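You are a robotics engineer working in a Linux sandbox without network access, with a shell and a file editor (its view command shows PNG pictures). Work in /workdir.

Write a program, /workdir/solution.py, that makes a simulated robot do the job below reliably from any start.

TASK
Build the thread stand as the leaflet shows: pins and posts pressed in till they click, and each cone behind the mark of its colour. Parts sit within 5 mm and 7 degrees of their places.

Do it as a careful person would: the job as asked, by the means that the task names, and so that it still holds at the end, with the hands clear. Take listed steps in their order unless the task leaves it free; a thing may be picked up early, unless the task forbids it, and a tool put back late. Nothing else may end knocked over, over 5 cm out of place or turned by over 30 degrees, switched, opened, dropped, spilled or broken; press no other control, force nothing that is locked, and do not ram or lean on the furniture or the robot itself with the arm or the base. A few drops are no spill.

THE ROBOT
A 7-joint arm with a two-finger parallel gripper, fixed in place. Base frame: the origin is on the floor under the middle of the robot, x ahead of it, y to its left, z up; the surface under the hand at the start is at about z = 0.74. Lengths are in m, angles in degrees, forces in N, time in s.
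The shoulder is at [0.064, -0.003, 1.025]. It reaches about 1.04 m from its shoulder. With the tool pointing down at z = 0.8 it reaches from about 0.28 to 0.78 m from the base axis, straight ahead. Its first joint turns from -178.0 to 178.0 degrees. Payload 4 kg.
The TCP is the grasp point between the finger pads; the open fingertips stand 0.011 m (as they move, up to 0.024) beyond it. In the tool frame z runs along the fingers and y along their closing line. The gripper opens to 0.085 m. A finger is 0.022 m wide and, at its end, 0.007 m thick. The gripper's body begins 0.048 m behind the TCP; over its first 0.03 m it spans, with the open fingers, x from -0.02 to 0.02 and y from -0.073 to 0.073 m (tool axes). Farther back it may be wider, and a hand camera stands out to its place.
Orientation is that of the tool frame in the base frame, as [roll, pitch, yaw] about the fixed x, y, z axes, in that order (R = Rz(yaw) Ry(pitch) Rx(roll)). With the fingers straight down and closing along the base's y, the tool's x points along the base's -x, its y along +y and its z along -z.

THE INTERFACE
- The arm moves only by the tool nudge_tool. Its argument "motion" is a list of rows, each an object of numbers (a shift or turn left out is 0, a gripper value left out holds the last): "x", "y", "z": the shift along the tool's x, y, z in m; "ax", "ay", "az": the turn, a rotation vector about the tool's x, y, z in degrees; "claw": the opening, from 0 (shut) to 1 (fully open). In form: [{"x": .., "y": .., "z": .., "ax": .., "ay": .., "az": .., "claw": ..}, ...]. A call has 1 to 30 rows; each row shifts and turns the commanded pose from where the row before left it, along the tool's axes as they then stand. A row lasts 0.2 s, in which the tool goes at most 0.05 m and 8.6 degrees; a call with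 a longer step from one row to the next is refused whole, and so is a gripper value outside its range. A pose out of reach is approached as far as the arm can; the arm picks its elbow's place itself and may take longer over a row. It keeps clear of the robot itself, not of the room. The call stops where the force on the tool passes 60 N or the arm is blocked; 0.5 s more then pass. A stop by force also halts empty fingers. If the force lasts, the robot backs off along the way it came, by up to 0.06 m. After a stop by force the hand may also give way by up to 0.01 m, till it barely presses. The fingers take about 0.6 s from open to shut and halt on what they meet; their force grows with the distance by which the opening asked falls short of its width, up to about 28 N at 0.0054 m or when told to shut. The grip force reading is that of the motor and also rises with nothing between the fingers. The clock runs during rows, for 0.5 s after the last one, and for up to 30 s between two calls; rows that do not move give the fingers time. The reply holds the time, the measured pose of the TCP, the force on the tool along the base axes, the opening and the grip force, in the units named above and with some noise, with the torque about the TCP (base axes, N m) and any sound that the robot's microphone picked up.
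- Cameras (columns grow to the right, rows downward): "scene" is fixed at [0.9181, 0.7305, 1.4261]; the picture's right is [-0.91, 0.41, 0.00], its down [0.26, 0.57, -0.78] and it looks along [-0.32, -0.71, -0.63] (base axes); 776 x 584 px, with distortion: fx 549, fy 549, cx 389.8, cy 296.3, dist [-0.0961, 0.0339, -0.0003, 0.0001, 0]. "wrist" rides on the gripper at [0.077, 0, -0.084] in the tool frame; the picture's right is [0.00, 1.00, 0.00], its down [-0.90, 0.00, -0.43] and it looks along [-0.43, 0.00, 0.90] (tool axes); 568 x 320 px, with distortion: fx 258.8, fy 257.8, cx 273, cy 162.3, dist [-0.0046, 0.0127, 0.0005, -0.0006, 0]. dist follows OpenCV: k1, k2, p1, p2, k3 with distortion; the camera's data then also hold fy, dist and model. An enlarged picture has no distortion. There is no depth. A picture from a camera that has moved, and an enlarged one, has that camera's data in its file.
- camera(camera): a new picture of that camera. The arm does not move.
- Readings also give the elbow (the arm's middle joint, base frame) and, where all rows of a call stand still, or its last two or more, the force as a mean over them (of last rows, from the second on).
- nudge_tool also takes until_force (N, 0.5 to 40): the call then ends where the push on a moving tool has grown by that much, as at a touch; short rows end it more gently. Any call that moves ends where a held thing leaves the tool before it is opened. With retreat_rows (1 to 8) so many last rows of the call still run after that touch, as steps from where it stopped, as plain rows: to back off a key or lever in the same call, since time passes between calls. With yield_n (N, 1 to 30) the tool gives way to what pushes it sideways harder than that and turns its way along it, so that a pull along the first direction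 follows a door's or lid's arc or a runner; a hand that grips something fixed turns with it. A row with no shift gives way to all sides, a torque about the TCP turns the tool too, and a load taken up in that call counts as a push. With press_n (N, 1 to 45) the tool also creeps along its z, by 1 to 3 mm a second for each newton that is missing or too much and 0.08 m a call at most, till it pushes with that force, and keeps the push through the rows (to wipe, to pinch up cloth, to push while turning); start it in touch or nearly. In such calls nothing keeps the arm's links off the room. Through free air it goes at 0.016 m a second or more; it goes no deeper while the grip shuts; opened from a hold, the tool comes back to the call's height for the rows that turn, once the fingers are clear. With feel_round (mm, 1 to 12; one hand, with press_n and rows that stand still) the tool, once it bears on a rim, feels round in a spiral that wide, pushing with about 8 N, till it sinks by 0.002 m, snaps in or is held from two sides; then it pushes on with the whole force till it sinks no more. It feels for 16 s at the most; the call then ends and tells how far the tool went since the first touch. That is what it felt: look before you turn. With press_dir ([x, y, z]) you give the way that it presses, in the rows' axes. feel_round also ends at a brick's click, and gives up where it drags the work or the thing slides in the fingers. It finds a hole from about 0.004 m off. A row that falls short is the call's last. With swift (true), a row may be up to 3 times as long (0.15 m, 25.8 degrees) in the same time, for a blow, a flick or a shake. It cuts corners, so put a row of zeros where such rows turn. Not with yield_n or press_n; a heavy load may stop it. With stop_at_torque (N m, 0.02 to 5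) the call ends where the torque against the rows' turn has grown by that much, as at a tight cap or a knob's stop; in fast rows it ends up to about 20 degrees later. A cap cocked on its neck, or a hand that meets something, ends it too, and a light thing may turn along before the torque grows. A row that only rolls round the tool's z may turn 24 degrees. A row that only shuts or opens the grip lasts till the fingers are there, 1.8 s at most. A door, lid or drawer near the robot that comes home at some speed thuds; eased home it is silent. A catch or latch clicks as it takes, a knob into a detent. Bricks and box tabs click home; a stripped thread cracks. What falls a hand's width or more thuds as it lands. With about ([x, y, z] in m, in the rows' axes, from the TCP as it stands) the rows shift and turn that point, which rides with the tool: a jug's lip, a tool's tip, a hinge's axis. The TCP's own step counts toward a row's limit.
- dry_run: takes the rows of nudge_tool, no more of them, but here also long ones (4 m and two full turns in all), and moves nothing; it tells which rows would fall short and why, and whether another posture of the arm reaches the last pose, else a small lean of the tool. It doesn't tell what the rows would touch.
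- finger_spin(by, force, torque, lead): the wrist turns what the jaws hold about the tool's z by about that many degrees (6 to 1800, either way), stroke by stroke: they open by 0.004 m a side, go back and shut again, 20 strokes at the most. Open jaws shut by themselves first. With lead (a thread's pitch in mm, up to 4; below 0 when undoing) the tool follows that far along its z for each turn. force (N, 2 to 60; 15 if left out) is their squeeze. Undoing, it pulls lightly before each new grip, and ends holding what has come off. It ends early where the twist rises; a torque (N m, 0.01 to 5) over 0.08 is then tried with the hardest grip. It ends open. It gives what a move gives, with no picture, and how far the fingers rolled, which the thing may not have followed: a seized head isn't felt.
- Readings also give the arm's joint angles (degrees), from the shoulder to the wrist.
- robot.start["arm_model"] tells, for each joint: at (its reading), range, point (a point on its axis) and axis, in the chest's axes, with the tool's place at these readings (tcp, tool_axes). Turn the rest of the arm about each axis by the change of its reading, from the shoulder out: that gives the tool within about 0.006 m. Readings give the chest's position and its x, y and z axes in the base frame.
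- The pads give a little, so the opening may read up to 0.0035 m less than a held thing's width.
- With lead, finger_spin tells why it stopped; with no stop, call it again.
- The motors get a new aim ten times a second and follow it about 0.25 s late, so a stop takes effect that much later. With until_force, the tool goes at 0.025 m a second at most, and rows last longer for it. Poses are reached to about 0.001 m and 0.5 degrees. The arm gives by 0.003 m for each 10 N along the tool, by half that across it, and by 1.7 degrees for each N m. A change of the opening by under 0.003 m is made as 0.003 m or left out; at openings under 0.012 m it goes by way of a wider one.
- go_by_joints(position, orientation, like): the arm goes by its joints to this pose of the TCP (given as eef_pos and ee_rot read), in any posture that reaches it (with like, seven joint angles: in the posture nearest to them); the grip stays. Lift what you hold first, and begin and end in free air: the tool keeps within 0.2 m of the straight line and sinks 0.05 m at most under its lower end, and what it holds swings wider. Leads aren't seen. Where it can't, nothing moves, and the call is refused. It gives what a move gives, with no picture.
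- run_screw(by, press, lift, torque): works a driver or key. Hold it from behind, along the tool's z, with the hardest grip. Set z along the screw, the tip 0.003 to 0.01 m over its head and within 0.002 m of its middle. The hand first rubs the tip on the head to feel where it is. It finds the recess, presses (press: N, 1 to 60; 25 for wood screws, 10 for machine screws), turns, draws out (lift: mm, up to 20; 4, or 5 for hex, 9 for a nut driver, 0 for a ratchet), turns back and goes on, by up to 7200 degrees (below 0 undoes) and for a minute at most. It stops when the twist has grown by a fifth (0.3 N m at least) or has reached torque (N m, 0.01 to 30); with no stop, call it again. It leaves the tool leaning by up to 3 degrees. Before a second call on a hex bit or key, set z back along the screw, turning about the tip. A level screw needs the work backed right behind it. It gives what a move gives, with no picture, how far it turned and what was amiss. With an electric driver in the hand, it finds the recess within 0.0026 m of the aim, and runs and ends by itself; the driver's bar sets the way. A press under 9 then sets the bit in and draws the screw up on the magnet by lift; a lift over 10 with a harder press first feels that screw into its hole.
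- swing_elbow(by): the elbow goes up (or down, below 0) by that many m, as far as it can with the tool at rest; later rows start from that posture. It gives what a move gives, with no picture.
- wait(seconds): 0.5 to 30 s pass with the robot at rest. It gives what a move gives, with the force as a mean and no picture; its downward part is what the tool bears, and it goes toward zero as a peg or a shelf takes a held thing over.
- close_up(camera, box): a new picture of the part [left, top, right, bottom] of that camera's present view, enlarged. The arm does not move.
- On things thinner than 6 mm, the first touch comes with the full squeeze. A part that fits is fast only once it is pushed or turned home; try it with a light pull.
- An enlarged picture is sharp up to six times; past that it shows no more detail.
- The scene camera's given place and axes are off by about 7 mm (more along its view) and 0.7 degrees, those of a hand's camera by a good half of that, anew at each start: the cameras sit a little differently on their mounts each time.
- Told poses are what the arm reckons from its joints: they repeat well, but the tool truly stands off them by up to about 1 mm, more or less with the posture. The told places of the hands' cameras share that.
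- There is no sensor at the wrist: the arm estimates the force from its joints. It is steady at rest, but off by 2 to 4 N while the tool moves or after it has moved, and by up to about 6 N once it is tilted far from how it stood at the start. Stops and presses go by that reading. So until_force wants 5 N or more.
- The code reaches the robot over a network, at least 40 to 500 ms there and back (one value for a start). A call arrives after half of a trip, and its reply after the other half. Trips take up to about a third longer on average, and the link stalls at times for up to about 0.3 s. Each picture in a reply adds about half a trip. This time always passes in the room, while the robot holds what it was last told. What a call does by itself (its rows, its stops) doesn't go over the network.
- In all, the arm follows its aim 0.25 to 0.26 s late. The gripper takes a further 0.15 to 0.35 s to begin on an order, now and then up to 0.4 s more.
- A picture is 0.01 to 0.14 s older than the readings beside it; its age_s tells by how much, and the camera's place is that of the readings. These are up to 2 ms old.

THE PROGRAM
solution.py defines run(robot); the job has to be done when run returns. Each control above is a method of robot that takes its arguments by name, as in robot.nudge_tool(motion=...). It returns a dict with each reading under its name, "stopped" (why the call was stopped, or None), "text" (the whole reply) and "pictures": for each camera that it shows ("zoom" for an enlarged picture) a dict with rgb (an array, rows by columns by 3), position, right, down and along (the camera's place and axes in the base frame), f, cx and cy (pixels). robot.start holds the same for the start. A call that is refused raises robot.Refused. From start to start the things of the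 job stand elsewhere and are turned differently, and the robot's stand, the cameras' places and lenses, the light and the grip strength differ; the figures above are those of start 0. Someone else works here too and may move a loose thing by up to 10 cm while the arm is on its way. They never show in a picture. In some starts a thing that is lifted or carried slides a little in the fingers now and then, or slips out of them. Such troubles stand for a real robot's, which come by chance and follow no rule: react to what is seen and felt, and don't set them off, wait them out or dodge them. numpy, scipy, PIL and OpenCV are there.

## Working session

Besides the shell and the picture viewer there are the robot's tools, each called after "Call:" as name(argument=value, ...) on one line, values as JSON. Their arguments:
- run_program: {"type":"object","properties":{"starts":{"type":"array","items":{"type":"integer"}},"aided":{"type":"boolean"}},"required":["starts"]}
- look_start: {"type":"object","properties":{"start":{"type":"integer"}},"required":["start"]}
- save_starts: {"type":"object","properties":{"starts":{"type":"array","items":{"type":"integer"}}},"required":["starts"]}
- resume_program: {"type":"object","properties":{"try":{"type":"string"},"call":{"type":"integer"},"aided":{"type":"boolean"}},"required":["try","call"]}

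Start 0 reads:
t: 0.0
eef_pos: [0.3293, 0.321, 1.0487]
ee_rot: [-180.0, 0.0, -179.9]
contact_force: [0.1, 0.0, 0.0]
ft_torque: [0.02, 0.01, -0.01]
width: 0.0852
gripper_force: 0.1
joint angles: [50.0, 15.6, 0.2, 87.7, -0.1, 76.8, 130.3]
elbow: [0.1368, 0.083, 1.4297]
chest position: [-0.0001, -0.0001, 1.0248]
chest axes: [[1.0, 0.0, 0.0], [0.0, 1.0, 0.0], [0.0, 0.0, 1.0]]
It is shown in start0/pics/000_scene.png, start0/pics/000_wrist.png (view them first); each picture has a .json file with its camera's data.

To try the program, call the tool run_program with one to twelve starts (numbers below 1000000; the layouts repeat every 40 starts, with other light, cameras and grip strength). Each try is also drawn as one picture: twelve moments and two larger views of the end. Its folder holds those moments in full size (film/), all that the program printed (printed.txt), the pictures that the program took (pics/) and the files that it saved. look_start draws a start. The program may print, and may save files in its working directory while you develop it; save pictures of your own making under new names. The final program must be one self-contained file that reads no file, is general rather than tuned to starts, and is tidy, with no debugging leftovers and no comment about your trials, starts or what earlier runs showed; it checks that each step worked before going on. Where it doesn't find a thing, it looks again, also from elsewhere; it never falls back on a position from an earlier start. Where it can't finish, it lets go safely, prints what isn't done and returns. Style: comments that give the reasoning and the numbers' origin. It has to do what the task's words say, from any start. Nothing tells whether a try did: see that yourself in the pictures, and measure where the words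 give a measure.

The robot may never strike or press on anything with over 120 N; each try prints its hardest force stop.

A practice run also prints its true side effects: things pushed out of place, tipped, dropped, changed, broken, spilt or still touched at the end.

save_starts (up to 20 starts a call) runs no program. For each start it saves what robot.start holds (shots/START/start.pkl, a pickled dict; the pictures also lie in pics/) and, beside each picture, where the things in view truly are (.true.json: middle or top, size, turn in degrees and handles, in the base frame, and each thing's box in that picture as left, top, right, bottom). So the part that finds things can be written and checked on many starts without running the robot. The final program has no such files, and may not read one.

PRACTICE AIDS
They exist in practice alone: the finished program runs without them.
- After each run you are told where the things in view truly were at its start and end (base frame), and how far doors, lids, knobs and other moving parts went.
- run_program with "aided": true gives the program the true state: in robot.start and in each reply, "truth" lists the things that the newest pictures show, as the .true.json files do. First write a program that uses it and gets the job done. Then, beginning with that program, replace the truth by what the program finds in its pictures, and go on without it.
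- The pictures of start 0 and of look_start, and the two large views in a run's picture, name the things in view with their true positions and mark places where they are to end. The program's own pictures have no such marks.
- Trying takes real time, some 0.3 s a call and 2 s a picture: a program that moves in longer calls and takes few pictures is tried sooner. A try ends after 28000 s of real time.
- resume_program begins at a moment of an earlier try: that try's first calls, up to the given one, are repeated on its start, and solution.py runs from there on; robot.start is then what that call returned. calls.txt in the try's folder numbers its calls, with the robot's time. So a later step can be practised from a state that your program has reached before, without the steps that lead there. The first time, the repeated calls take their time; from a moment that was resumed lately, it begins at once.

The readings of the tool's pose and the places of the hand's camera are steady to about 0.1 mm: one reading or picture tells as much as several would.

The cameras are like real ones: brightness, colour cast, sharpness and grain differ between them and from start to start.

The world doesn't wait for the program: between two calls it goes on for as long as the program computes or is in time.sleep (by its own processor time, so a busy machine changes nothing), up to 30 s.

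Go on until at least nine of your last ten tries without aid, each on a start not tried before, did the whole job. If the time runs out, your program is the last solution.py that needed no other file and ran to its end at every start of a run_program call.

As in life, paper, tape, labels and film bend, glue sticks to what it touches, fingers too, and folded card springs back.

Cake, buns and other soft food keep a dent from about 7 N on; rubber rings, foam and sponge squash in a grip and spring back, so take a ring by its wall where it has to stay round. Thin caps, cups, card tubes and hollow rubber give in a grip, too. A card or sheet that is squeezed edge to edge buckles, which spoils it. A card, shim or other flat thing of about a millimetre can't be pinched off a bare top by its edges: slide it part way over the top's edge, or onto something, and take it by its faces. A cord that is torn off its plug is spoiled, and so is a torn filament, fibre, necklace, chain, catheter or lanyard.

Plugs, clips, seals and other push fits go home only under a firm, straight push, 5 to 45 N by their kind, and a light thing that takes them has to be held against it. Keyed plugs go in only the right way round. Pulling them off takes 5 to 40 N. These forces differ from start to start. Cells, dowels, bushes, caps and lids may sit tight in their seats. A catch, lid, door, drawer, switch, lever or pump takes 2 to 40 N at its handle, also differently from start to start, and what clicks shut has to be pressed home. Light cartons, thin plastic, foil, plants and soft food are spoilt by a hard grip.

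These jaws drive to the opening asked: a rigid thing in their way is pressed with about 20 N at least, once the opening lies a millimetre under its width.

```bash
cd /workdir; ls -laR . | head -50; cat start0/pics/*.json
```

```text
.:
total 16
drwxr-xr-x  4 agent agent 4096 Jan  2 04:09 .
drwxr-xr-x 22 root  root  4096 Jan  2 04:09 ..
drwxr-xr-x  2 agent agent 4096 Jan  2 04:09 pics
drwxr-xr-x  3 agent agent 4096 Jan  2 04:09 start0

./pics:
total 8
drwxr-xr-x 2 agent agent 4096 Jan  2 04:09 .
drwxr-xr-x 4 agent agent 4096 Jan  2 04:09 ..

./start0:
total 12
drwxr-xr-x 3 agent agent 4096 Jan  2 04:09 .
drwxr-xr-x 4 agent agent 4096 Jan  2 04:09 ..
drwxr-xr-x 2 agent agent 4096 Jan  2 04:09 pics

./start0/pics:
total 1008
drwxr-xr-x 2 agent agent   4096 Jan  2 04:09 .
drwxr-xr-x 3 agent agent   4096 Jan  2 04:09 ..
-rw-r--r-- 1 agent agent    275 Jan  1  1970 000_scene.json
-rw-r--r-- 1 agent agent 732734 Jan  1  1970 000_scene.png
-rw-r--r-- 1 agent agent    274 Jan  1  1970 000_wrist.json
-rw-r--r-- 1 agent agent 281214 Jan  1  1970 000_wrist.png
{"position": [0.9181, 0.7305, 1.4261], "right": [-0.91, 0.4145, 0.0], "down": [0.2603, 0.5714, -0.7783], "along": [-0.3226, -0.7083, -0.6279], "f": 549.0, "cx": 389.8, "cy": 296.3, "fy": 549.0, "dist": [-0.0961, 0.0339, -0.0003, 0.0001, 0], "model": "radial", "age_s": 0.059}{"position": [0.2531, 0.3215, 1.1341], "right": [-0.002, 1.0, -0.0006], "down": [0.9029, 0.0021, 0.4299], "along": [0.4299, 0.0004, -0.9029], "f": 258.8, "cx": 273.0, "cy": 162.3, "fy": 257.8, "dist": [-0.0046, 0.0127, 0.0005, -0.0006, 0], "model": "radial", "age_s": 0.038}
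```

View /workdir/start0/pics/000_scene.png

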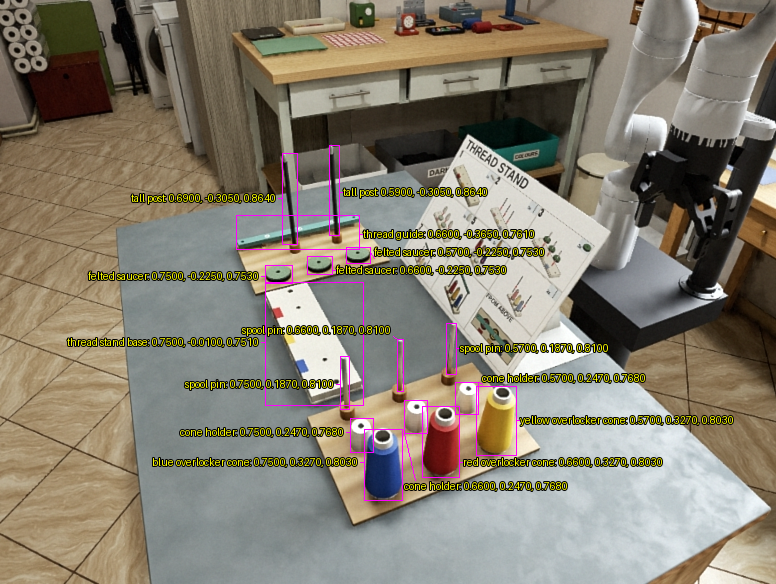

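View /workdir/start0/pics/000_wrist.png

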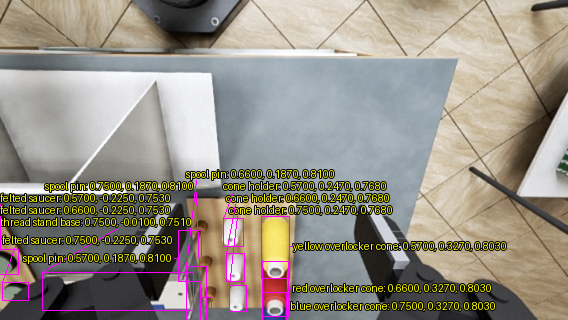

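Call:
save_starts(starts=[0,1,2,3,4,5,6,7,8,9,10,11,12,13,14,15,16,17,18,19])

```text
shots/0: start.pkl, pics/000_scene.true.json, pics/000_wrist.true.json
shots/1: start.pkl, pics/000_scene.true.json, pics/000_wrist.true.json
shots/2: start.pkl, pics/000_scene.true.json, pics/000_wrist.true.json
shots/3: start.pkl, pics/000_scene.true.json, pics/000_wrist.true.json
shots/4: start.pkl, pics/000_scene.true.json, pics/000_wrist.true.json
shots/5: start.pkl, pics/000_scene.true.json, pics/000_wrist.true.json
shots/6: start.pkl, pics/000_scene.true.json, pics/000_wrist.true.json
shots/7: start.pkl, pics/000_scene.true.json, pics/000_wrist.true.json
shots/8: start.pkl, pics/000_scene.true.json, pics/000_wrist.true.json
shots/9: start.pkl, pics/000_scene.true.json, pics/000_wrist.true.json
shots/10: start.pkl, pics/000_scene.true.json, pics/000_wrist.true.json
shots/11: start.pkl, pics/000_scene.true.json, pics/000_wrist.true.json
shots/12: start.pkl, pics/000_scene.true.json, pics/000_wrist.true.json
shots/13: start.pkl, pics/000_scene.true.json, pics/000_wrist.true.json
shots/14: start.pkl, pics/000_scene.true.json, pics/000_wrist.true.json
shots/15: start.pkl, pics/000_scene.true.json, pics/000_wrist.true.json
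shots/16: start.pkl, pics/000_scene.true.json, pics/000_wrist.true.json
shots/17: start.pkl, pics/000_scene.true.json, pics/000_wrist.true.json
shots/18: start.pkl, pics/000_scene.true.json, pics/000_wrist.true.json
shots/19: start.pkl, pics/000_scene.true.json, pics/000_wrist.true.json
```

Call:
look_start(start=1)

```text
t: 0.0
eef_pos: [0.2746, 0.258, 1.1219]
ee_rot: [179.9, 0.1, -180.0]
contact_force: [-0.1, 0.2, -0.1]
ft_torque: [-0.03, -0.02, -0.01]
width: 0.0853
gripper_force: 0.1
joint angles: [49.4, 2.8, -0.7, 89.7, 0.0, 87.3, 130.0]
elbow: [0.077, 0.0119, 1.4448]
chest position: [0.0, 0.0, 1.0249]
chest axes: [[1.0, -0.0004, 0.0], [0.0004, 1.0, 0.0], [0.0, 0.0, 1.0]]
pictures: runs/002_start1/pics/000_scene.png, runs/002_start1/pics/000_wrist.png
```

```bash
cd /workdir; ls shots/0 shots/0/pics; cat shots/0/pics/000_scene.true.json; python -c "
import pickle
s=pickle.load(open('shots/0/start.pkl','rb'))
for k,v in s.items():
    if k=='pictures':
        for c,p in v.items(): print(c,{a:(b if a!='rgb' else b.shape) for a,b in p.items()})
    else: print(k,v)
"; nproc; free -g; python -c "import cv2,scipy,numpy;print(cv2.__version__,scipy.__version__,numpy.__version__)"; pip list 2>/dev/null
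```

```text
shots/0:
pics
start.pkl

shots/0/pics:
000_scene.json
000_scene.png
000_scene.true.json
000_wrist.json
000_wrist.png
000_wrist.true.json
{"time_s": 0.0, "things": [{"name": "thread stand base", "centre": [0.75, -0.01, 0.751], "size": [0.304, 0.09, 0.022], "yaw": 90.0, "tilt": 0, "foot_top_z": [0.74, 0.762], "box": [265, 282, 363, 405]}, {"name": "felted saucer", "centre": [0.75, -0.225, 0.753], "size": [0.054, 0.054, 0.011], "yaw": 90.0, "tilt": 0, "foot_top_z": [0.748, 0.759], "box": [265, 265, 292, 283]}, {"name": "cone holder", "centre": [0.75, 0.247, 0.768], "size": [0.035, 0.033, 0.04], "yaw": 90.0, "tilt": 0, "foot_top_z": [0.748, 0.788], "box": [350, 418, 373, 452]}, {"name": "red overlocker cone", "centre": [0.66, 0.327, 0.803], "size": [0.052, 0.052, 0.11], "yaw": 90.0, "tilt": 0, "foot_top_z": [0.748, 0.858], "box": [422, 406, 459, 477]}, {"name": "felted saucer", "centre": [0.66, -0.225, 0.753], "size": [0.054, 0.054, 0.011], "yaw": 90.0, "tilt": 0, "foot_top_z": [0.748, 0.759], "box": [307, 256, 332, 274]}, {"name": "cone holder", "centre": [0.66, 0.247, 0.768], "size": [0.035, 0.033, 0.04], "yaw": 90.0, "tilt": 0, "foot_top_z": [0.748, 0.788], "box": [404, 400, 427, 433]}, {"name": "yellow overlocker cone", "centre": [0.57, 0.327, 0.803], "size": [0.052, 0.052, 0.11], "yaw": 90.0, "tilt": 0, "foot_top_z": [0.748, 0.858], "box": [476, 386, 516, 455]}, {"name": "felted saucer", "centre": [0.57, -0.225, 0.753], "size": [0.054, 0.054, 0.011], "yaw": 90.0, "tilt": 0, "foot_top_z": [0.748, 0.759], "box": [346, 247, 370, 263]}, {"name": "cone holder", "centre": [0.57, 0.247, 0.768], "size": [0.035, 0.033, 0.04], "yaw": 90.0, "tilt": 0, "foot_top_z": [0.748, 0.788], "box": [455, 382, 478, 414]}, {"name": "blue overlocker cone", "centre": [0.75, 0.327, 0.803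], "size": [0.052, 0.052, 0.11], "yaw": 90.0, "tilt": 0, "foot_top_z": [0.748, 0.858], "box": [364, 429, 402, 500]}, {"name": "thread guide", "centre": [0.66, -0.365, 0.761], "size": [0.292, 0.022, 0.01], "yaw": 180.0, "tilt": 0, "foot_top_z": [0.756, 0.766], "box": [236, 215, 359, 249]}, {"name": "spool pin", "centre": [0.75, 0.187, 0.81], "size": [0.008, 0.008, 0.125], "yaw": 90.0, "tilt": 0, "foot_top_z": [0.748, 0.873], "box": [340, 356, 349, 409]}, {"name": "spool pin", "centre": [0.66, 0.187, 0.81], "size": [0.008, 0.008, 0.125], "yaw": 90.0, "tilt": 0, "foot_top_z": [0.748, 0.873], "box": [397, 339, 403, 391]}, {"name": "spool pin", "centre": [0.57, 0.187, 0.81], "size": [0.008, 0.008, 0.125], "yaw": 90.0, "tilt": 0, "foot_top_z": [0.748, 0.873], "box": [446, 323, 456, 374]}, {"name": "tall post", "centre": [0.69, -0.305, 0.864], "size": [0.01, 0.01, 0.233], "yaw": 90.0, "tilt": 0, "foot_top_z": [0.748, 0.981], "box": [282, 153, 297, 244]}, {"name": "tall post", "centre": [0.59, -0.305, 0.864], "size": [0.01, 0.01, 0.233], "yaw": 90.0, "tilt": 0, "foot_top_z": [0.748, 0.981], "box": [329, 145, 339, 235]}]}stopped None
text t: 0.0
eef_pos: [0.3293, 0.321, 1.0487]
ee_rot: [-180.0, 0.0, -179.9]
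contact_force: [0.1, 0.0, 0.0]
ft_torque: [0.02, 0.01, -0.01]
width: 0.0852
gripper_force: 0.1
joint angles: [50.0, 15.6, 0.2, 87.7, -0.1, 76.8, 130.3]
elbow: [0.1368, 0.083, 1.4297]
chest position: [-0.0001, -0.0001, 1.0248]
chest axes: [[1.0, 0.0, 0.0], [0.0, 1.0, 0.0], [0.0, 0.0, 1.0]]
t 0.0
eef_pos [0.3293, 0.321, 1.0487]
ee_rot [-180.0, 0.0, -179.9]
contact_force [0.1, 0.0, 0.0]
ft_torque [0.02, 0.01, -0.01]
width 0.0852
gripper_force 0.1
joint angles [50.0, 15.6, 0.2, 87.7, -0.1, 76.8, 130.3]
elbow [0.1368, 0.083, 1.4297]
chest position [-0.0001, -0.0001, 1.0248]
chest axes [[1.0, 0.0, 0.0], [0.0, 1.0, 0.0], [0.0, 0.0, 1.0]]
scene {'position': array([0.9181, 0.7305, 1.4261]), 'right': array([-0.91  ,  0.4145,  0.    ]), 'down': array([ 0.2603,  0.5714, -0.7783]), 'along': array([-0.3226, -0.7083, -0.6279]), 'f': 549.0, 'cx': 389.8, 'cy': 296.3, 'fy': 549.0, 'dist': array([-0.0961,  0.0339, -0.0003,  0.0001,  0.    ]), 'model': 'radial', 'age_s': 0.059, 'rgb': (584, 776, 3)}
wrist {'position': array([0.2531, 0.3215, 1.1341]), 'right': array([-2.e-03,  1.e+00, -6.e-04]), 'down': array([0.9029, 0.0021, 0.4299]), 'along': array([ 4.299e-01,  4.000e-04, -9.029e-01]), 'f': 258.8, 'cx': 273.0, 'cy': 162.3, 'fy': 257.8, 'dist': array([-0.0046,  0.0127,  0.0005, -0.0006,  0.    ]), 'model': 'radial', 'age_s': 0.038, 'rgb': (320, 568, 3)}
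arm_model {'at': [50.03, 15.55, 0.23, 87.67, -0.07, 76.77, 130.28], 'range': [[-175.0, 175.0], [-126.0, 126.0], [-175.0, 175.0], [2.0, 145.0], [-175.0, 175.0], [-117.0, 117.0], [-175.0, 175.0]], 'point': [[0.06, 0.0, -0.1284], [0.0641, -0.0035, 0.0], [0.1052, 0.0357, 0.2027], [0.1366, 0.083, 0.4054], [0.2627, 0.2421, 0.3577], [0.3292, 0.321, 0.3335], [0.329, 0.3211, 0.166]], 'axis': [[0.0, 0.0, 1.0], [-0.7663, 0.6424, 0.0], [-0.1722, -0.2054, -0.9634], [-0.7639, 0.6454, -0.0011], [-0.6284, -0.7435, 0.2286], [-0.7637, 0.6456, 0.0001], [-0.0001, -0.0002, 1.0]], 'slides': [False, False, False, False, False, False, False], 'tcp': [0.3291, 0.3211, 0.024], 'tool_axes': [[-1.0, -0.0012, -0.0001], [-0.0012, 1.0, 0.0002], [0.0001, 0.0002, -1.0]]}
2
               total        used        free      shared  buff/cache   available
Mem:               3           0           3           0           0           3
Swap:              0           0           0
4.12.0 1.16.1 2.3.5
```

View /workdir/runs/002_start1/pics/000_scene.png

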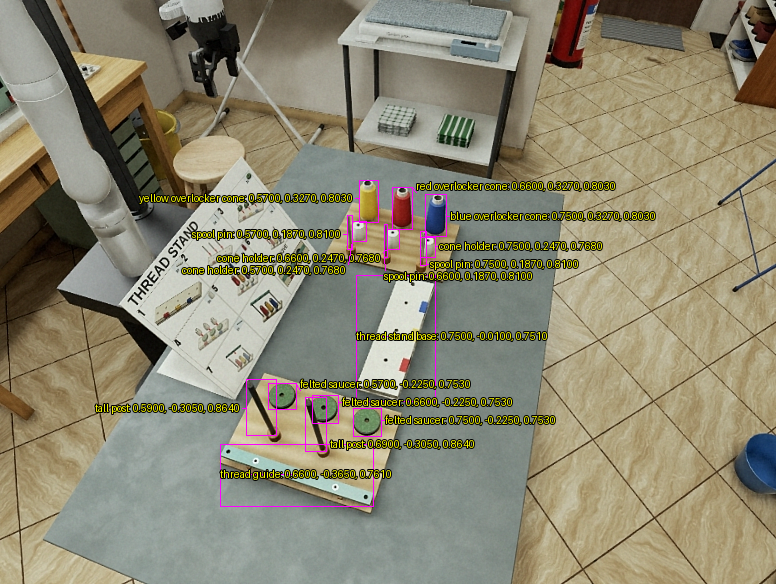

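```bash
cd /workdir; python -c "
import json,pickle
for s in range(20):
    d=json.load(open(f'shots/{s}/pics/000_scene.true.json'))
    st=pickle.load(open(f'shots/{s}/start.pkl','rb'))
    print('==',s,st['eef_pos'],st['ee_rot'],st['chest position'],st['pictures']['scene']['position'],st['pictures']['scene']['rgb'].shape,st['pictures']['scene']['f'],st['pictures']['wrist']['rgb'].shape,st['pictures']['wrist']['f'], st['arm_model']['point'][1])
    for t in d['things']:
        print('  ',t['name'],t['centre'],t['size'],t['yaw'],t['foot_top_z'], {k:v for k,v in t.items() if k not in ('name','centre','size','yaw','foot_top_z','box','tilt')})
" | head -150
```

```text
== 0 [0.3293, 0.321, 1.0487] [-180.0, 0.0, -179.9] [-0.0001, -0.0001, 1.0248] [0.9181 0.7305 1.4261] (584, 776, 3) 549.0 (320, 568, 3) 258.8 [0.0641, -0.0035, 0.0]
   thread stand base [0.75, -0.01, 0.751] [0.304, 0.09, 0.022] 90.0 [0.74, 0.762] {}
   felted saucer [0.75, -0.225, 0.753] [0.054, 0.054, 0.011] 90.0 [0.748, 0.759] {}
   cone holder [0.75, 0.247, 0.768] [0.035, 0.033, 0.04] 90.0 [0.748, 0.788] {}
   red overlocker cone [0.66, 0.327, 0.803] [0.052, 0.052, 0.11] 90.0 [0.748, 0.858] {}
   felted saucer [0.66, -0.225, 0.753] [0.054, 0.054, 0.011] 90.0 [0.748, 0.759] {}
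   cone holder [0.66, 0.247, 0.768] [0.035, 0.033, 0.04] 90.0 [0.748, 0.788] {}
   yellow overlocker cone [0.57, 0.327, 0.803] [0.052, 0.052, 0.11] 90.0 [0.748, 0.858] {}
   felted saucer [0.57, -0.225, 0.753] [0.054, 0.054, 0.011] 90.0 [0.748, 0.759] {}
   cone holder [0.57, 0.247, 0.768] [0.035, 0.033, 0.04] 90.0 [0.748, 0.788] {}
   blue overlocker cone [0.75, 0.327, 0.803] [0.052, 0.052, 0.11] 90.0 [0.748, 0.858] {}
   thread guide [0.66, -0.365, 0.761] [0.292, 0.022, 0.01] 180.0 [0.756, 0.766] {}
   spool pin [0.75, 0.187, 0.81] [0.008, 0.008, 0.125] 90.0 [0.748, 0.873] {}
   spool pin [0.66, 0.187, 0.81] [0.008, 0.008, 0.125] 90.0 [0.748, 0.873] {}
   spool pin [0.57, 0.187, 0.81] [0.008, 0.008, 0.125] 90.0 [0.748, 0.873] {}
   tall post [0.69, -0.305, 0.864] [0.01, 0.01, 0.233] 90.0 [0.748, 0.981] {}
   tall post [0.59, -0.305, 0.864] [0.01, 0.01, 0.233] 90.0 [0.748, 0.981] {}
== 1 [0.2746, 0.258, 1.1219] [179.9, 0.1, -180.0] [0.0, 0.0, 1.0249] [ 0.8971 -0.5716  1.6481] (584, 776, 3) 489.0 (320, 568, 3) 258.8 [0.0641, -0.0035, 0.0]
   thread stand base [0.75, -0.01, 0.751] [0.304, 0.09, 0.022] 90.0 [0.74, 0.762] {}
   felted saucer [0.75, -0.225, 0.753] [0.054, 0.054, 0.011] 90.0 [0.748, 0.759] {}
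   cone holder [0.75, 0.247, 0.768] [0.035, 0.033, 0.04] 90.0 [0.748, 0.788] {}
   red overlocker cone [0.66, 0.327, 0.803] [0.052, 0.052, 0.11] 90.0 [0.748, 0.858] {}
   felted saucer [0.66, -0.225, 0.753] [0.054, 0.054, 0.011] 90.0 [0.748, 0.759] {}
   cone holder [0.66, 0.247, 0.768] [0.035, 0.033, 0.04] 90.0 [0.748, 0.788] {}
   yellow overlocker cone [0.57, 0.327, 0.803] [0.052, 0.052, 0.11] 90.0 [0.748, 0.858] {}
   felted saucer [0.57, -0.225, 0.753] [0.054, 0.054, 0.011] 90.0 [0.748, 0.759] {}
   cone holder [0.57, 0.247, 0.768] [0.035, 0.033, 0.04] 90.0 [0.748, 0.788] {}
   blue overlocker cone [0.75, 0.327, 0.803] [0.052, 0.052, 0.11] 90.0 [0.748, 0.858] {}
   thread guide [0.66, -0.365, 0.761] [0.292, 0.022, 0.01] 180.0 [0.756, 0.766] {}
   spool pin [0.75, 0.187, 0.81] [0.008, 0.008, 0.125] 90.0 [0.748, 0.873] {}
   spool pin [0.66, 0.187, 0.81] [0.008, 0.008, 0.125] 90.0 [0.748, 0.873] {}
   spool pin [0.57, 0.187, 0.81] [0.008, 0.008, 0.125] 90.0 [0.748, 0.873] {}
   tall post [0.69, -0.305, 0.864] [0.01, 0.01, 0.233] 90.0 [0.748, 0.981] {}
   tall post [0.59, -0.305, 0.864] [0.01, 0.01, 0.233] 90.0 [0.748, 0.981] {}
== 2 [0.3686, 0.2743, 1.0378] [-180.0, 0.0, -180.0] [0.0002, -0.0001, 1.0247] [1.1096 0.5846 1.4839] (584, 776, 3) 639.6 (320, 568, 3) 258.8 [0.063, -0.0045, 0.0]
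   thread stand base [0.75, -0.01, 0.751] [0.304, 0.09, 0.022] 90.0 [0.74, 0.762] {}
   felted saucer [0.75, -0.225, 0.753] [0.054, 0.054, 0.011] 90.0 [0.748, 0.759] {}
   cone holder [0.75, 0.247, 0.768] [0.035, 0.033, 0.04] 90.0 [0.748, 0.788] {}
   red overlocker cone [0.66, 0.327, 0.803] [0.052, 0.052, 0.11] 90.0 [0.748, 0.858] {}
   felted saucer [0.66, -0.225, 0.753] [0.054, 0.054, 0.011] 90.0 [0.748, 0.759] {}
   cone holder [0.66, 0.247, 0.768] [0.035, 0.033, 0.04] 90.0 [0.748, 0.788] {}
   yellow overlocker cone [0.57, 0.327, 0.803] [0.052, 0.052, 0.11] 90.0 [0.748, 0.858] {}
   felted saucer [0.57, -0.225, 0.753] [0.054, 0.054, 0.011] 90.0 [0.748, 0.759] {}
   cone holder [0.57, 0.247, 0.768] [0.035, 0.033, 0.04] 90.0 [0.748, 0.788] {}
   blue overlocker cone [0.75, 0.327, 0.803] [0.052, 0.052, 0.11] 90.0 [0.748, 0.858] {}
   thread guide [0.66, -0.365, 0.761] [0.292, 0.022, 0.01] 180.0 [0.756, 0.766] {}
   spool pin [0.75, 0.187, 0.81] [0.008, 0.008, 0.125] 90.0 [0.748, 0.873] {}
   spool pin [0.66, 0.187, 0.81] [0.008, 0.008, 0.125] 90.0 [0.748, 0.873] {}
   spool pin [0.57, 0.187, 0.81] [0.008, 0.008, 0.125] 90.0 [0.748, 0.873] {}
   tall post [0.69, -0.305, 0.864] [0.01, 0.01, 0.233] 90.0 [0.748, 0.981] {}
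   tall post [0.59, -0.305, 0.864] [0.01, 0.01, 0.233] 90.0 [0.748, 0.981] {}
== 3 [0.4568, -0.0526, 1.0666] [-180.0, 0.1, 179.9] [0.0, -0.0001, 1.0248] [1.0859 0.6242 1.4441] (584, 776, 3) 674.7 (320, 568, 3) 258.8 [0.0647, 0.0026, 0.0]
   thread stand base [0.75, -0.01, 0.751] [0.304, 0.09, 0.022] 90.0 [0.74, 0.762] {}
   felted saucer [0.75, -0.225, 0.753] [0.054, 0.054, 0.011] 90.0 [0.748, 0.759] {}
   cone holder [0.75, 0.247, 0.768] [0.035, 0.033, 0.04] 90.0 [0.748, 0.788] {}
   red overlocker cone [0.66, 0.327, 0.803] [0.052, 0.052, 0.11] 90.0 [0.748, 0.858] {}
   felted saucer [0.66, -0.225, 0.753] [0.054, 0.054, 0.011] 90.0 [0.748, 0.759] {}
   cone holder [0.66, 0.247, 0.768] [0.035, 0.033, 0.04] 90.0 [0.748, 0.788] {}
   yellow overlocker cone [0.57, 0.327, 0.803] [0.052, 0.052, 0.11] 90.0 [0.748, 0.858] {}
   felted saucer [0.57, -0.225, 0.753] [0.054, 0.054, 0.011] 90.0 [0.748, 0.759] {}
   cone holder [0.57, 0.247, 0.768] [0.035, 0.033, 0.04] 90.0 [0.748, 0.788] {}
   blue overlocker cone [0.75, 0.327, 0.803] [0.052, 0.052, 0.11] 90.0 [0.748, 0.858] {}
   thread guide [0.66, -0.365, 0.761] [0.292, 0.022, 0.01] 180.0 [0.756, 0.766] {}
   spool pin [0.75, 0.187, 0.81] [0.008, 0.008, 0.125] 90.0 [0.748, 0.873] {}
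   spool pin [0.66, 0.187, 0.81] [0.008, 0.008, 0.125] 90.0 [0.748, 0.873] {}
   spool pin [0.57, 0.187, 0.81] [0.008, 0.008, 0.125] 90.0 [0.748, 0.873] {}
   tall post [0.69, -0.305, 0.864] [0.01, 0.01, 0.233] 90.0 [0.748, 0.981] {}
   tall post [0.59, -0.305, 0.864] [0.01, 0.01, 0.233] 90.0 [0.748, 0.981] {}
== 4 [0.4842, -0.2466, 1.0344] [180.0, 0.0, -180.0] [-0.0001, 0.0001, 1.0248] [ 0.9105 -0.7862  1.3551] (584, 776, 3) 577.5 (320, 568, 3) 258.8 [0.0591, -0.0053, 0.0]
   thread stand base [0.75, -0.01, 0.751] [0.304, 0.09, 0.022] 90.0 [0.74, 0.762] {}
   felted saucer [0.75, -0.225, 0.753] [0.054, 0.054, 0.011] 90.0 [0.748, 0.759] {}
   cone holder [0.75, 0.247, 0.768] [0.035, 0.033, 0.04] 90.0 [0.748, 0.788] {}
   red overlocker cone [0.66, 0.327, 0.803] [0.052, 0.052, 0.11] 90.0 [0.748, 0.858] {}
   felted saucer [0.66, -0.225, 0.753] [0.054, 0.054, 0.011] 90.0 [0.748, 0.759] {}
   cone holder [0.66, 0.247, 0.768] [0.035, 0.033, 0.04] 90.0 [0.748, 0.788] {}
   yellow overlocker cone [0.57, 0.327, 0.803] [0.052, 0.052, 0.11] 90.0 [0.748, 0.858] {}
   felted saucer [0.57, -0.225, 0.753] [0.054, 0.054, 0.011] 90.0 [0.748, 0.759] {}
   cone holder [0.57, 0.247, 0.768] [0.035, 0.033, 0.04] 90.0 [0.748, 0.788] {}
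   blue overlocker cone [0.75, 0.327, 0.803] [0.052, 0.052, 0.11] 90.0 [0.748, 0.858] {}
   thread guide [0.66, -0.365, 0.761] [0.292, 0.022, 0.01] 180.0 [0.756, 0.766] {}
   spool pin [0.75, 0.187, 0.81] [0.008, 0.008, 0.125] 90.0 [0.748, 0.873] {}
   spool pin [0.66, 0.187, 0.81] [0.008, 0.008, 0.125] 90.0 [0.748, 0.873] {}
   spool pin [0.57, 0.187, 0.81] [0.008, 0.008, 0.125] 90.0 [0.748, 0.873] {}
   tall post [0.69, -0.305, 0.864] [0.01, 0.01, 0.233] 90.0 [0.748, 0.981] {}
   tall post [0.59, -0.305, 0.864] [0.01, 0.01, 0.233] 90.0 [0.748, 0.981] {}
== 5 [0.2883, 0.3586, 1.042] [-180.0, 0.0, -180.0] [-0.0, -0.0, 1.0249] [0.9455 0.4639 1.7136] (584, 776, 3) 540.3 (320, 568, 3) 258.8 [0.0644, -0.003, 0.0]
   thread stand base [0.75, -0.01, 0.751] [0.304, 0.09, 0.022] 90.0 [0.74, 0.762] {}
   felted saucer [0.75, -0.225, 0.753] [0.054, 0.054, 0.011] 90.0 [0.748, 0.759] {}
   cone holder [0.75, 0.247, 0.768] [0.035, 0.033, 0.04] 90.0 [0.748, 0.788] {}
   red overlocker cone [0.66, 0.327, 0.803] [0.052, 0.052, 0.11] 90.0 [0.748, 0.858] {}
   felted saucer [0.66, -0.225, 0.753] [0.054, 0.054, 0.011] 90.0 [0.748, 0.759] {}
   cone holder [0.66, 0.247, 0.768] [0.035, 0.033, 0.04] 90.0 [0.748, 0.788] {}
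   yellow overlocker cone [0.57, 0.327, 0.803] [0.052, 0.052, 0.11] 90.0 [0.748, 0.858] {}
   felted saucer [0.57, -0.225, 0.753] [0.054, 0.054, 0.011] 90.0 [0.748, 0.759] {}
   cone holder [0.57, 0.247, 0.768] [0.035, 0.033, 0.04] 90.0 [0.748, 0.788] {}
   blue overlocker cone [0.75, 0.327, 0.803] [0.052, 0.052, 0.11] 90.0 [0.748, 0.858] {}
   thread guide [0.66, -0.365, 0.761] [0.292, 0.022, 0.01] 180.0 [0.756, 0.766] {}
   spool pin [0.75, 0.187, 0.81] [0.008, 0.008, 0.125] 90.0 [0.748, 0.873] {}
   spool pin [0.66, 0.187, 0.81] [0.008, 0.008, 0.125] 90.0 [0.748, 0.873] {}
   spool pin [0.57, 0.187, 0.81] [0.008, 0.008, 0.125] 90.0 [0.748, 0.873] {}
   tall post [0.69, -0.305, 0.864] [0.01, 0.01, 0.233] 90.0 [0.748, 0.981] {}
   tall post [0.59, -0.305, 0.864] [0.01, 0.01, 0.233] 90.0 [0.748, 0.981] {}
== 6 [0.4577, 0.0441, 1.0284] [-180.0, 0.0, -180.0] [-0.0001, -0.0, 1.0248] [ 1.1999 -0.8171  1.7574] (584, 776, 3) 716.3 (320, 568, 3) 258.8 [0.0567, -0.0043, 0.0]
   thread stand base [0.761, -0.007, 0.751] [0.304, 0.09, 0.022] 88.0 [0.74, 0.762] {}
   felted saucer [0.75, -0.225, 0.753] [0.054, 0.054, 0.011] 90.0 [0.748, 0.759] {}
   cone holder [0.75, 0.247, 0.768] [0.035, 0.033, 0.04] 90.0 [0.748, 0.788] {}
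   red overlocker cone [0.66, 0.327, 0.803] [0.052, 0.052, 0.11] 90.0 [0.748, 0.858] {}
   felted saucer [0.66, -0.225, 0.753] [0.054, 0.054, 0.011] 90.0 [0.748, 0.759] {}
   cone holder [0.66, 0.247, 0.768] [0.035, 0.033, 0.04] 90.0 [0.748, 0.788] {}
   yellow overlocker cone [0.57, 0.327, 0.803] [0.052, 0.052, 0.11] 90.0 [0.748, 0.858] {}
   felted saucer [0.57, -0.225, 0.753] [0.054, 0.054, 0.011] 90.0 [0.748, 0.759] {}
   cone holder [0.57, 0.247, 0.768] [0.035, 0.033, 0.04] 90.0 [0.748, 0.788] {}
   blue overlocker cone [0.75, 0.327, 0.803] [0.052, 0.052, 0.11] 90.0 [0.748, 0.858] {}
   thread guide [0.66, -0.365, 0.761] [0.292, 0.022, 0.01] 180.0 [0.756, 0.766] {}
   spool pin [0.75, 0.187, 0.81] [0.008, 0.008, 0.125] 90.0 [0.748, 0.873] {}
   spool pin [0.66, 0.187, 0.81] [0.008, 0.008, 0.125] 90.0 [0.748, 0.873] {}
   spool pin [0.57, 0.187, 0.81] [0.008, 0.008, 0.125] 90.0 [0.748, 0.873] {}
   tall post [0.69, -0.305, 0.864] [0.01, 0.01, 0.233] 90.0 [0.748, 0.981] {}
   tall post [0.59, -0.305, 0.864] [0.01, 0.01, 0.233] 90.0 [0.748, 0.981] {}
== 7 [0.331, 0.3192, 1.0901] [-179.9, 0.1, 179.7] [-0.0001, -0.0001, 1.0249] [0.9014 0.7559 1.4176] (584, 776, 3) 547.9 (320, 568, 3) 258.8 [0.0639, -0.0037, 0.0]
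   thread stand base [0.75, -0.01, 0.751] [0.304, 0.09, 0.022] 90.0 [0.74, 0.762] {}
   felted saucer [0.75, -0.225, 0.753] [0.054, 0.054, 0.011] 90.0 [0.748, 0.759] {}
   cone holder [0.749, 0.254, 0.768] [0.035, 0.033, 0.04] 92.0 [0.748, 0.788] {}
   red overlocker cone [0.656, 0.332, 0.803] [0.052, 0.052, 0.11] 92.0 [0.748, 0.858] {}
   felted saucer [0.66, -0.225, 0.753] [0.054, 0.054, 0.011] 90.0 [0.748, 0.759] {}
   cone holder [0.659, 0.252, 0.768] [0.035, 0.033, 0.04] 92.0 [0.748, 0.788] {}
   yellow overlocker cone [0.566, 0.329, 0.803] [0.052, 0.052, 0.11] 92.0 [0.748, 0.858] {}
   felted saucer [0.57, -0.225, 0.753] [0.054, 0.054, 0.011] 90.0 [0.748, 0.759] {}
   cone holder [0.569, 0.249, 0.768] [0.035, 0.033, 0.04] 92.0 [0.748, 0.788] {}
   blue overlocker cone [0.746, 0.334, 0.803] [0.052, 0.052, 0.11] 92.0 [0.748, 0.858] {}
   thread guide [0.66, -0.365, 0.761] [0.292, 0.022, 0.01] 180.0 [0.756, 0.766] {}
   spool pin [0.751, 0.194, 0.81] [0.008, 0.008, 0.125] 92.0 [0.748, 0.873] {}
   spool pin [0.661, 0.192, 0.81] [0.008, 0.008, 0.125] 92.0 [0.748, 0.873] {}
   spool pin [0.571, 0.189, 0.81] [0.008, 0.008, 0.125] 92.0 [0.748, 0.873] {}
   tall post [0.69, -0.305, 0.864] [0.01, 0.01, 0.233] 90.0 [0.748, 0.981] {}
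   tall post [0.59, -0.305, 0.864] [0.01, 0.01, 0.233] 90.0 [0.748, 0.981] {}
== 8 [0.4659, 0.0213, 1.0774] [-180.0, 0.0, 180.0] [-0.0001, -0.0001, 1.0249] [1.0178 0.6917 1.421 ] (584, 776, 3) 699.8 (320, 568, 3) 258.8 [0.0564, -0.004, 0.0]
   thread stand base [0.772, -0.009, 0.751] [0.304, 0.09, 0.022] 88.0 [0.74, 0.762] {}
   felted saucer [0.75, -0.225, 0.753] [0.054, 0.054, 0.011] 90.0 [0.748, 0.759] {}
   cone holder [0.75, 0.247, 0.768] [0.035, 0.033, 0.04] 90.0 [0.748, 0.788] {}
   red overlocker cone [0.66, 0.327, 0.803] [0.052, 0.052, 0.11] 90.0 [0.748, 0.858] {}
   felted saucer [0.66, -0.225, 0.753] [0.054, 0.054, 0.011] 90.0 [0.748, 0.759] {}
   cone holder [0.66, 0.247, 0.768] [0.035, 0.033, 0.04] 90.0 [0.748, 0.788] {}
   yellow overlocker cone [0.57, 0.327, 0.803] [0.052, 0.052, 0.11] 90.0 [0.748, 0.858] {}
   felted saucer [0.57, -0.225, 0.753] [0.054, 0.054, 0.011] 90.0 [0.748, 0.759] {}
   cone holder [0.57, 0.247, 0.768] [0.035, 0.033, 0.04] 90.0 [0.748, 0.788] {}
   blue overlocker cone [0.75, 0.327, 0.803] [0.052, 0.052, 0.11] 90.0 [0.748, 0.858] {}
   thread guide [0.66, -0.365, 0.761] [0.292, 0.022, 0.01] 180.0 [0.756, 0.766] {}
   spool pin [0.75, 0.187, 0.81] [0.008, 0.008, 0.125] 90.0 [0.748, 0.873] {}
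   spool pin [0.66, 0.187, 0.81] [0.008, 0.008, 0.125] 90.0 [0.748, 0.873] {}Traceback (most recent call last):
  File "<string>", line 8, in <module>
    print('  ',t['name'],t['centre'],t['size'],t['yaw'],t['foot_top_z'], {k:v for k,v in t.items() if k not in ('name','centre','size','yaw','foot_top_z','box','tilt')})
    ~~~~~^^^^^^^^^^^^^^^^^^^^^^^^^^^^^^^^^^^^^^^^^^^^^^^^^^^^^^^^^^^^^^^^^^^^^^^^^^^^^^^^^^^^^^^^^^^^^^^^^^^^^^^^^^^^^^^^^^^^^^^^^^^^^^^^^^^^^^^^^^^^^^^^^^^^^^^^^^^^^^^^
BrokenPipeError: [Errno 32] Broken pipe
```

```bash
cd /workdir; mkdir -p my; python -c "
import cv2,numpy as np
for k in range(0,20,6):
    ims=[cv2.resize(cv2.imread(f'shots/{s}/pics/000_scene.png'),(660,496)) if s<20 else np.zeros((496,660,3),np.uint8) for s in range(k,k+6)]
    cv2.imwrite(f'my/m{k}.png',np.vstack([np.hstack(ims[:3]),np.hstack(ims[3:])]))
"
```

```text
(no output)
```

Call:
save_starts(starts=[20,21,22,23,24,25,26,27,28,29,30,31,32,33,34,35,36,37,38,39])

```text
shots/20: start.pkl, pics/000_scene.true.json, pics/000_wrist.true.json
shots/21: start.pkl, pics/000_scene.true.json, pics/000_wrist.true.json
shots/22: start.pkl, pics/000_scene.true.json, pics/000_wrist.true.json
shots/23: start.pkl, pics/000_scene.true.json, pics/000_wrist.true.json
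shots/24: start.pkl, pics/000_scene.true.json, pics/000_wrist.true.json
shots/25: start.pkl, pics/000_scene.true.json, pics/000_wrist.true.json
shots/26: start.pkl, pics/000_scene.true.json, pics/000_wrist.true.json
shots/27: start.pkl, pics/000_scene.true.json, pics/000_wrist.true.json
shots/28: start.pkl, pics/000_scene.true.json, pics/000_wrist.true.json
shots/29: start.pkl, pics/000_scene.true.json, pics/000_wrist.true.json
shots/30: start.pkl, pics/000_scene.true.json, pics/000_wrist.true.json
shots/31: start.pkl, pics/000_scene.true.json, pics/000_wrist.true.json
shots/32: start.pkl, pics/000_scene.true.json, pics/000_wrist.true.json
shots/33: start.pkl, pics/000_scene.true.json, pics/000_wrist.true.json
shots/34: start.pkl, pics/000_scene.true.json, pics/000_wrist.true.json
shots/35: start.pkl, pics/000_scene.true.json, pics/000_wrist.true.json
shots/36: start.pkl, pics/000_scene.true.json, pics/000_wrist.true.json
shots/37: start.pkl, pics/000_scene.true.json, pics/000_wrist.true.json
shots/38: start.pkl, pics/000_scene.true.json, pics/000_wrist.true.json
shots/39: start.pkl, pics/000_scene.true.json, pics/000_wrist.true.json
```

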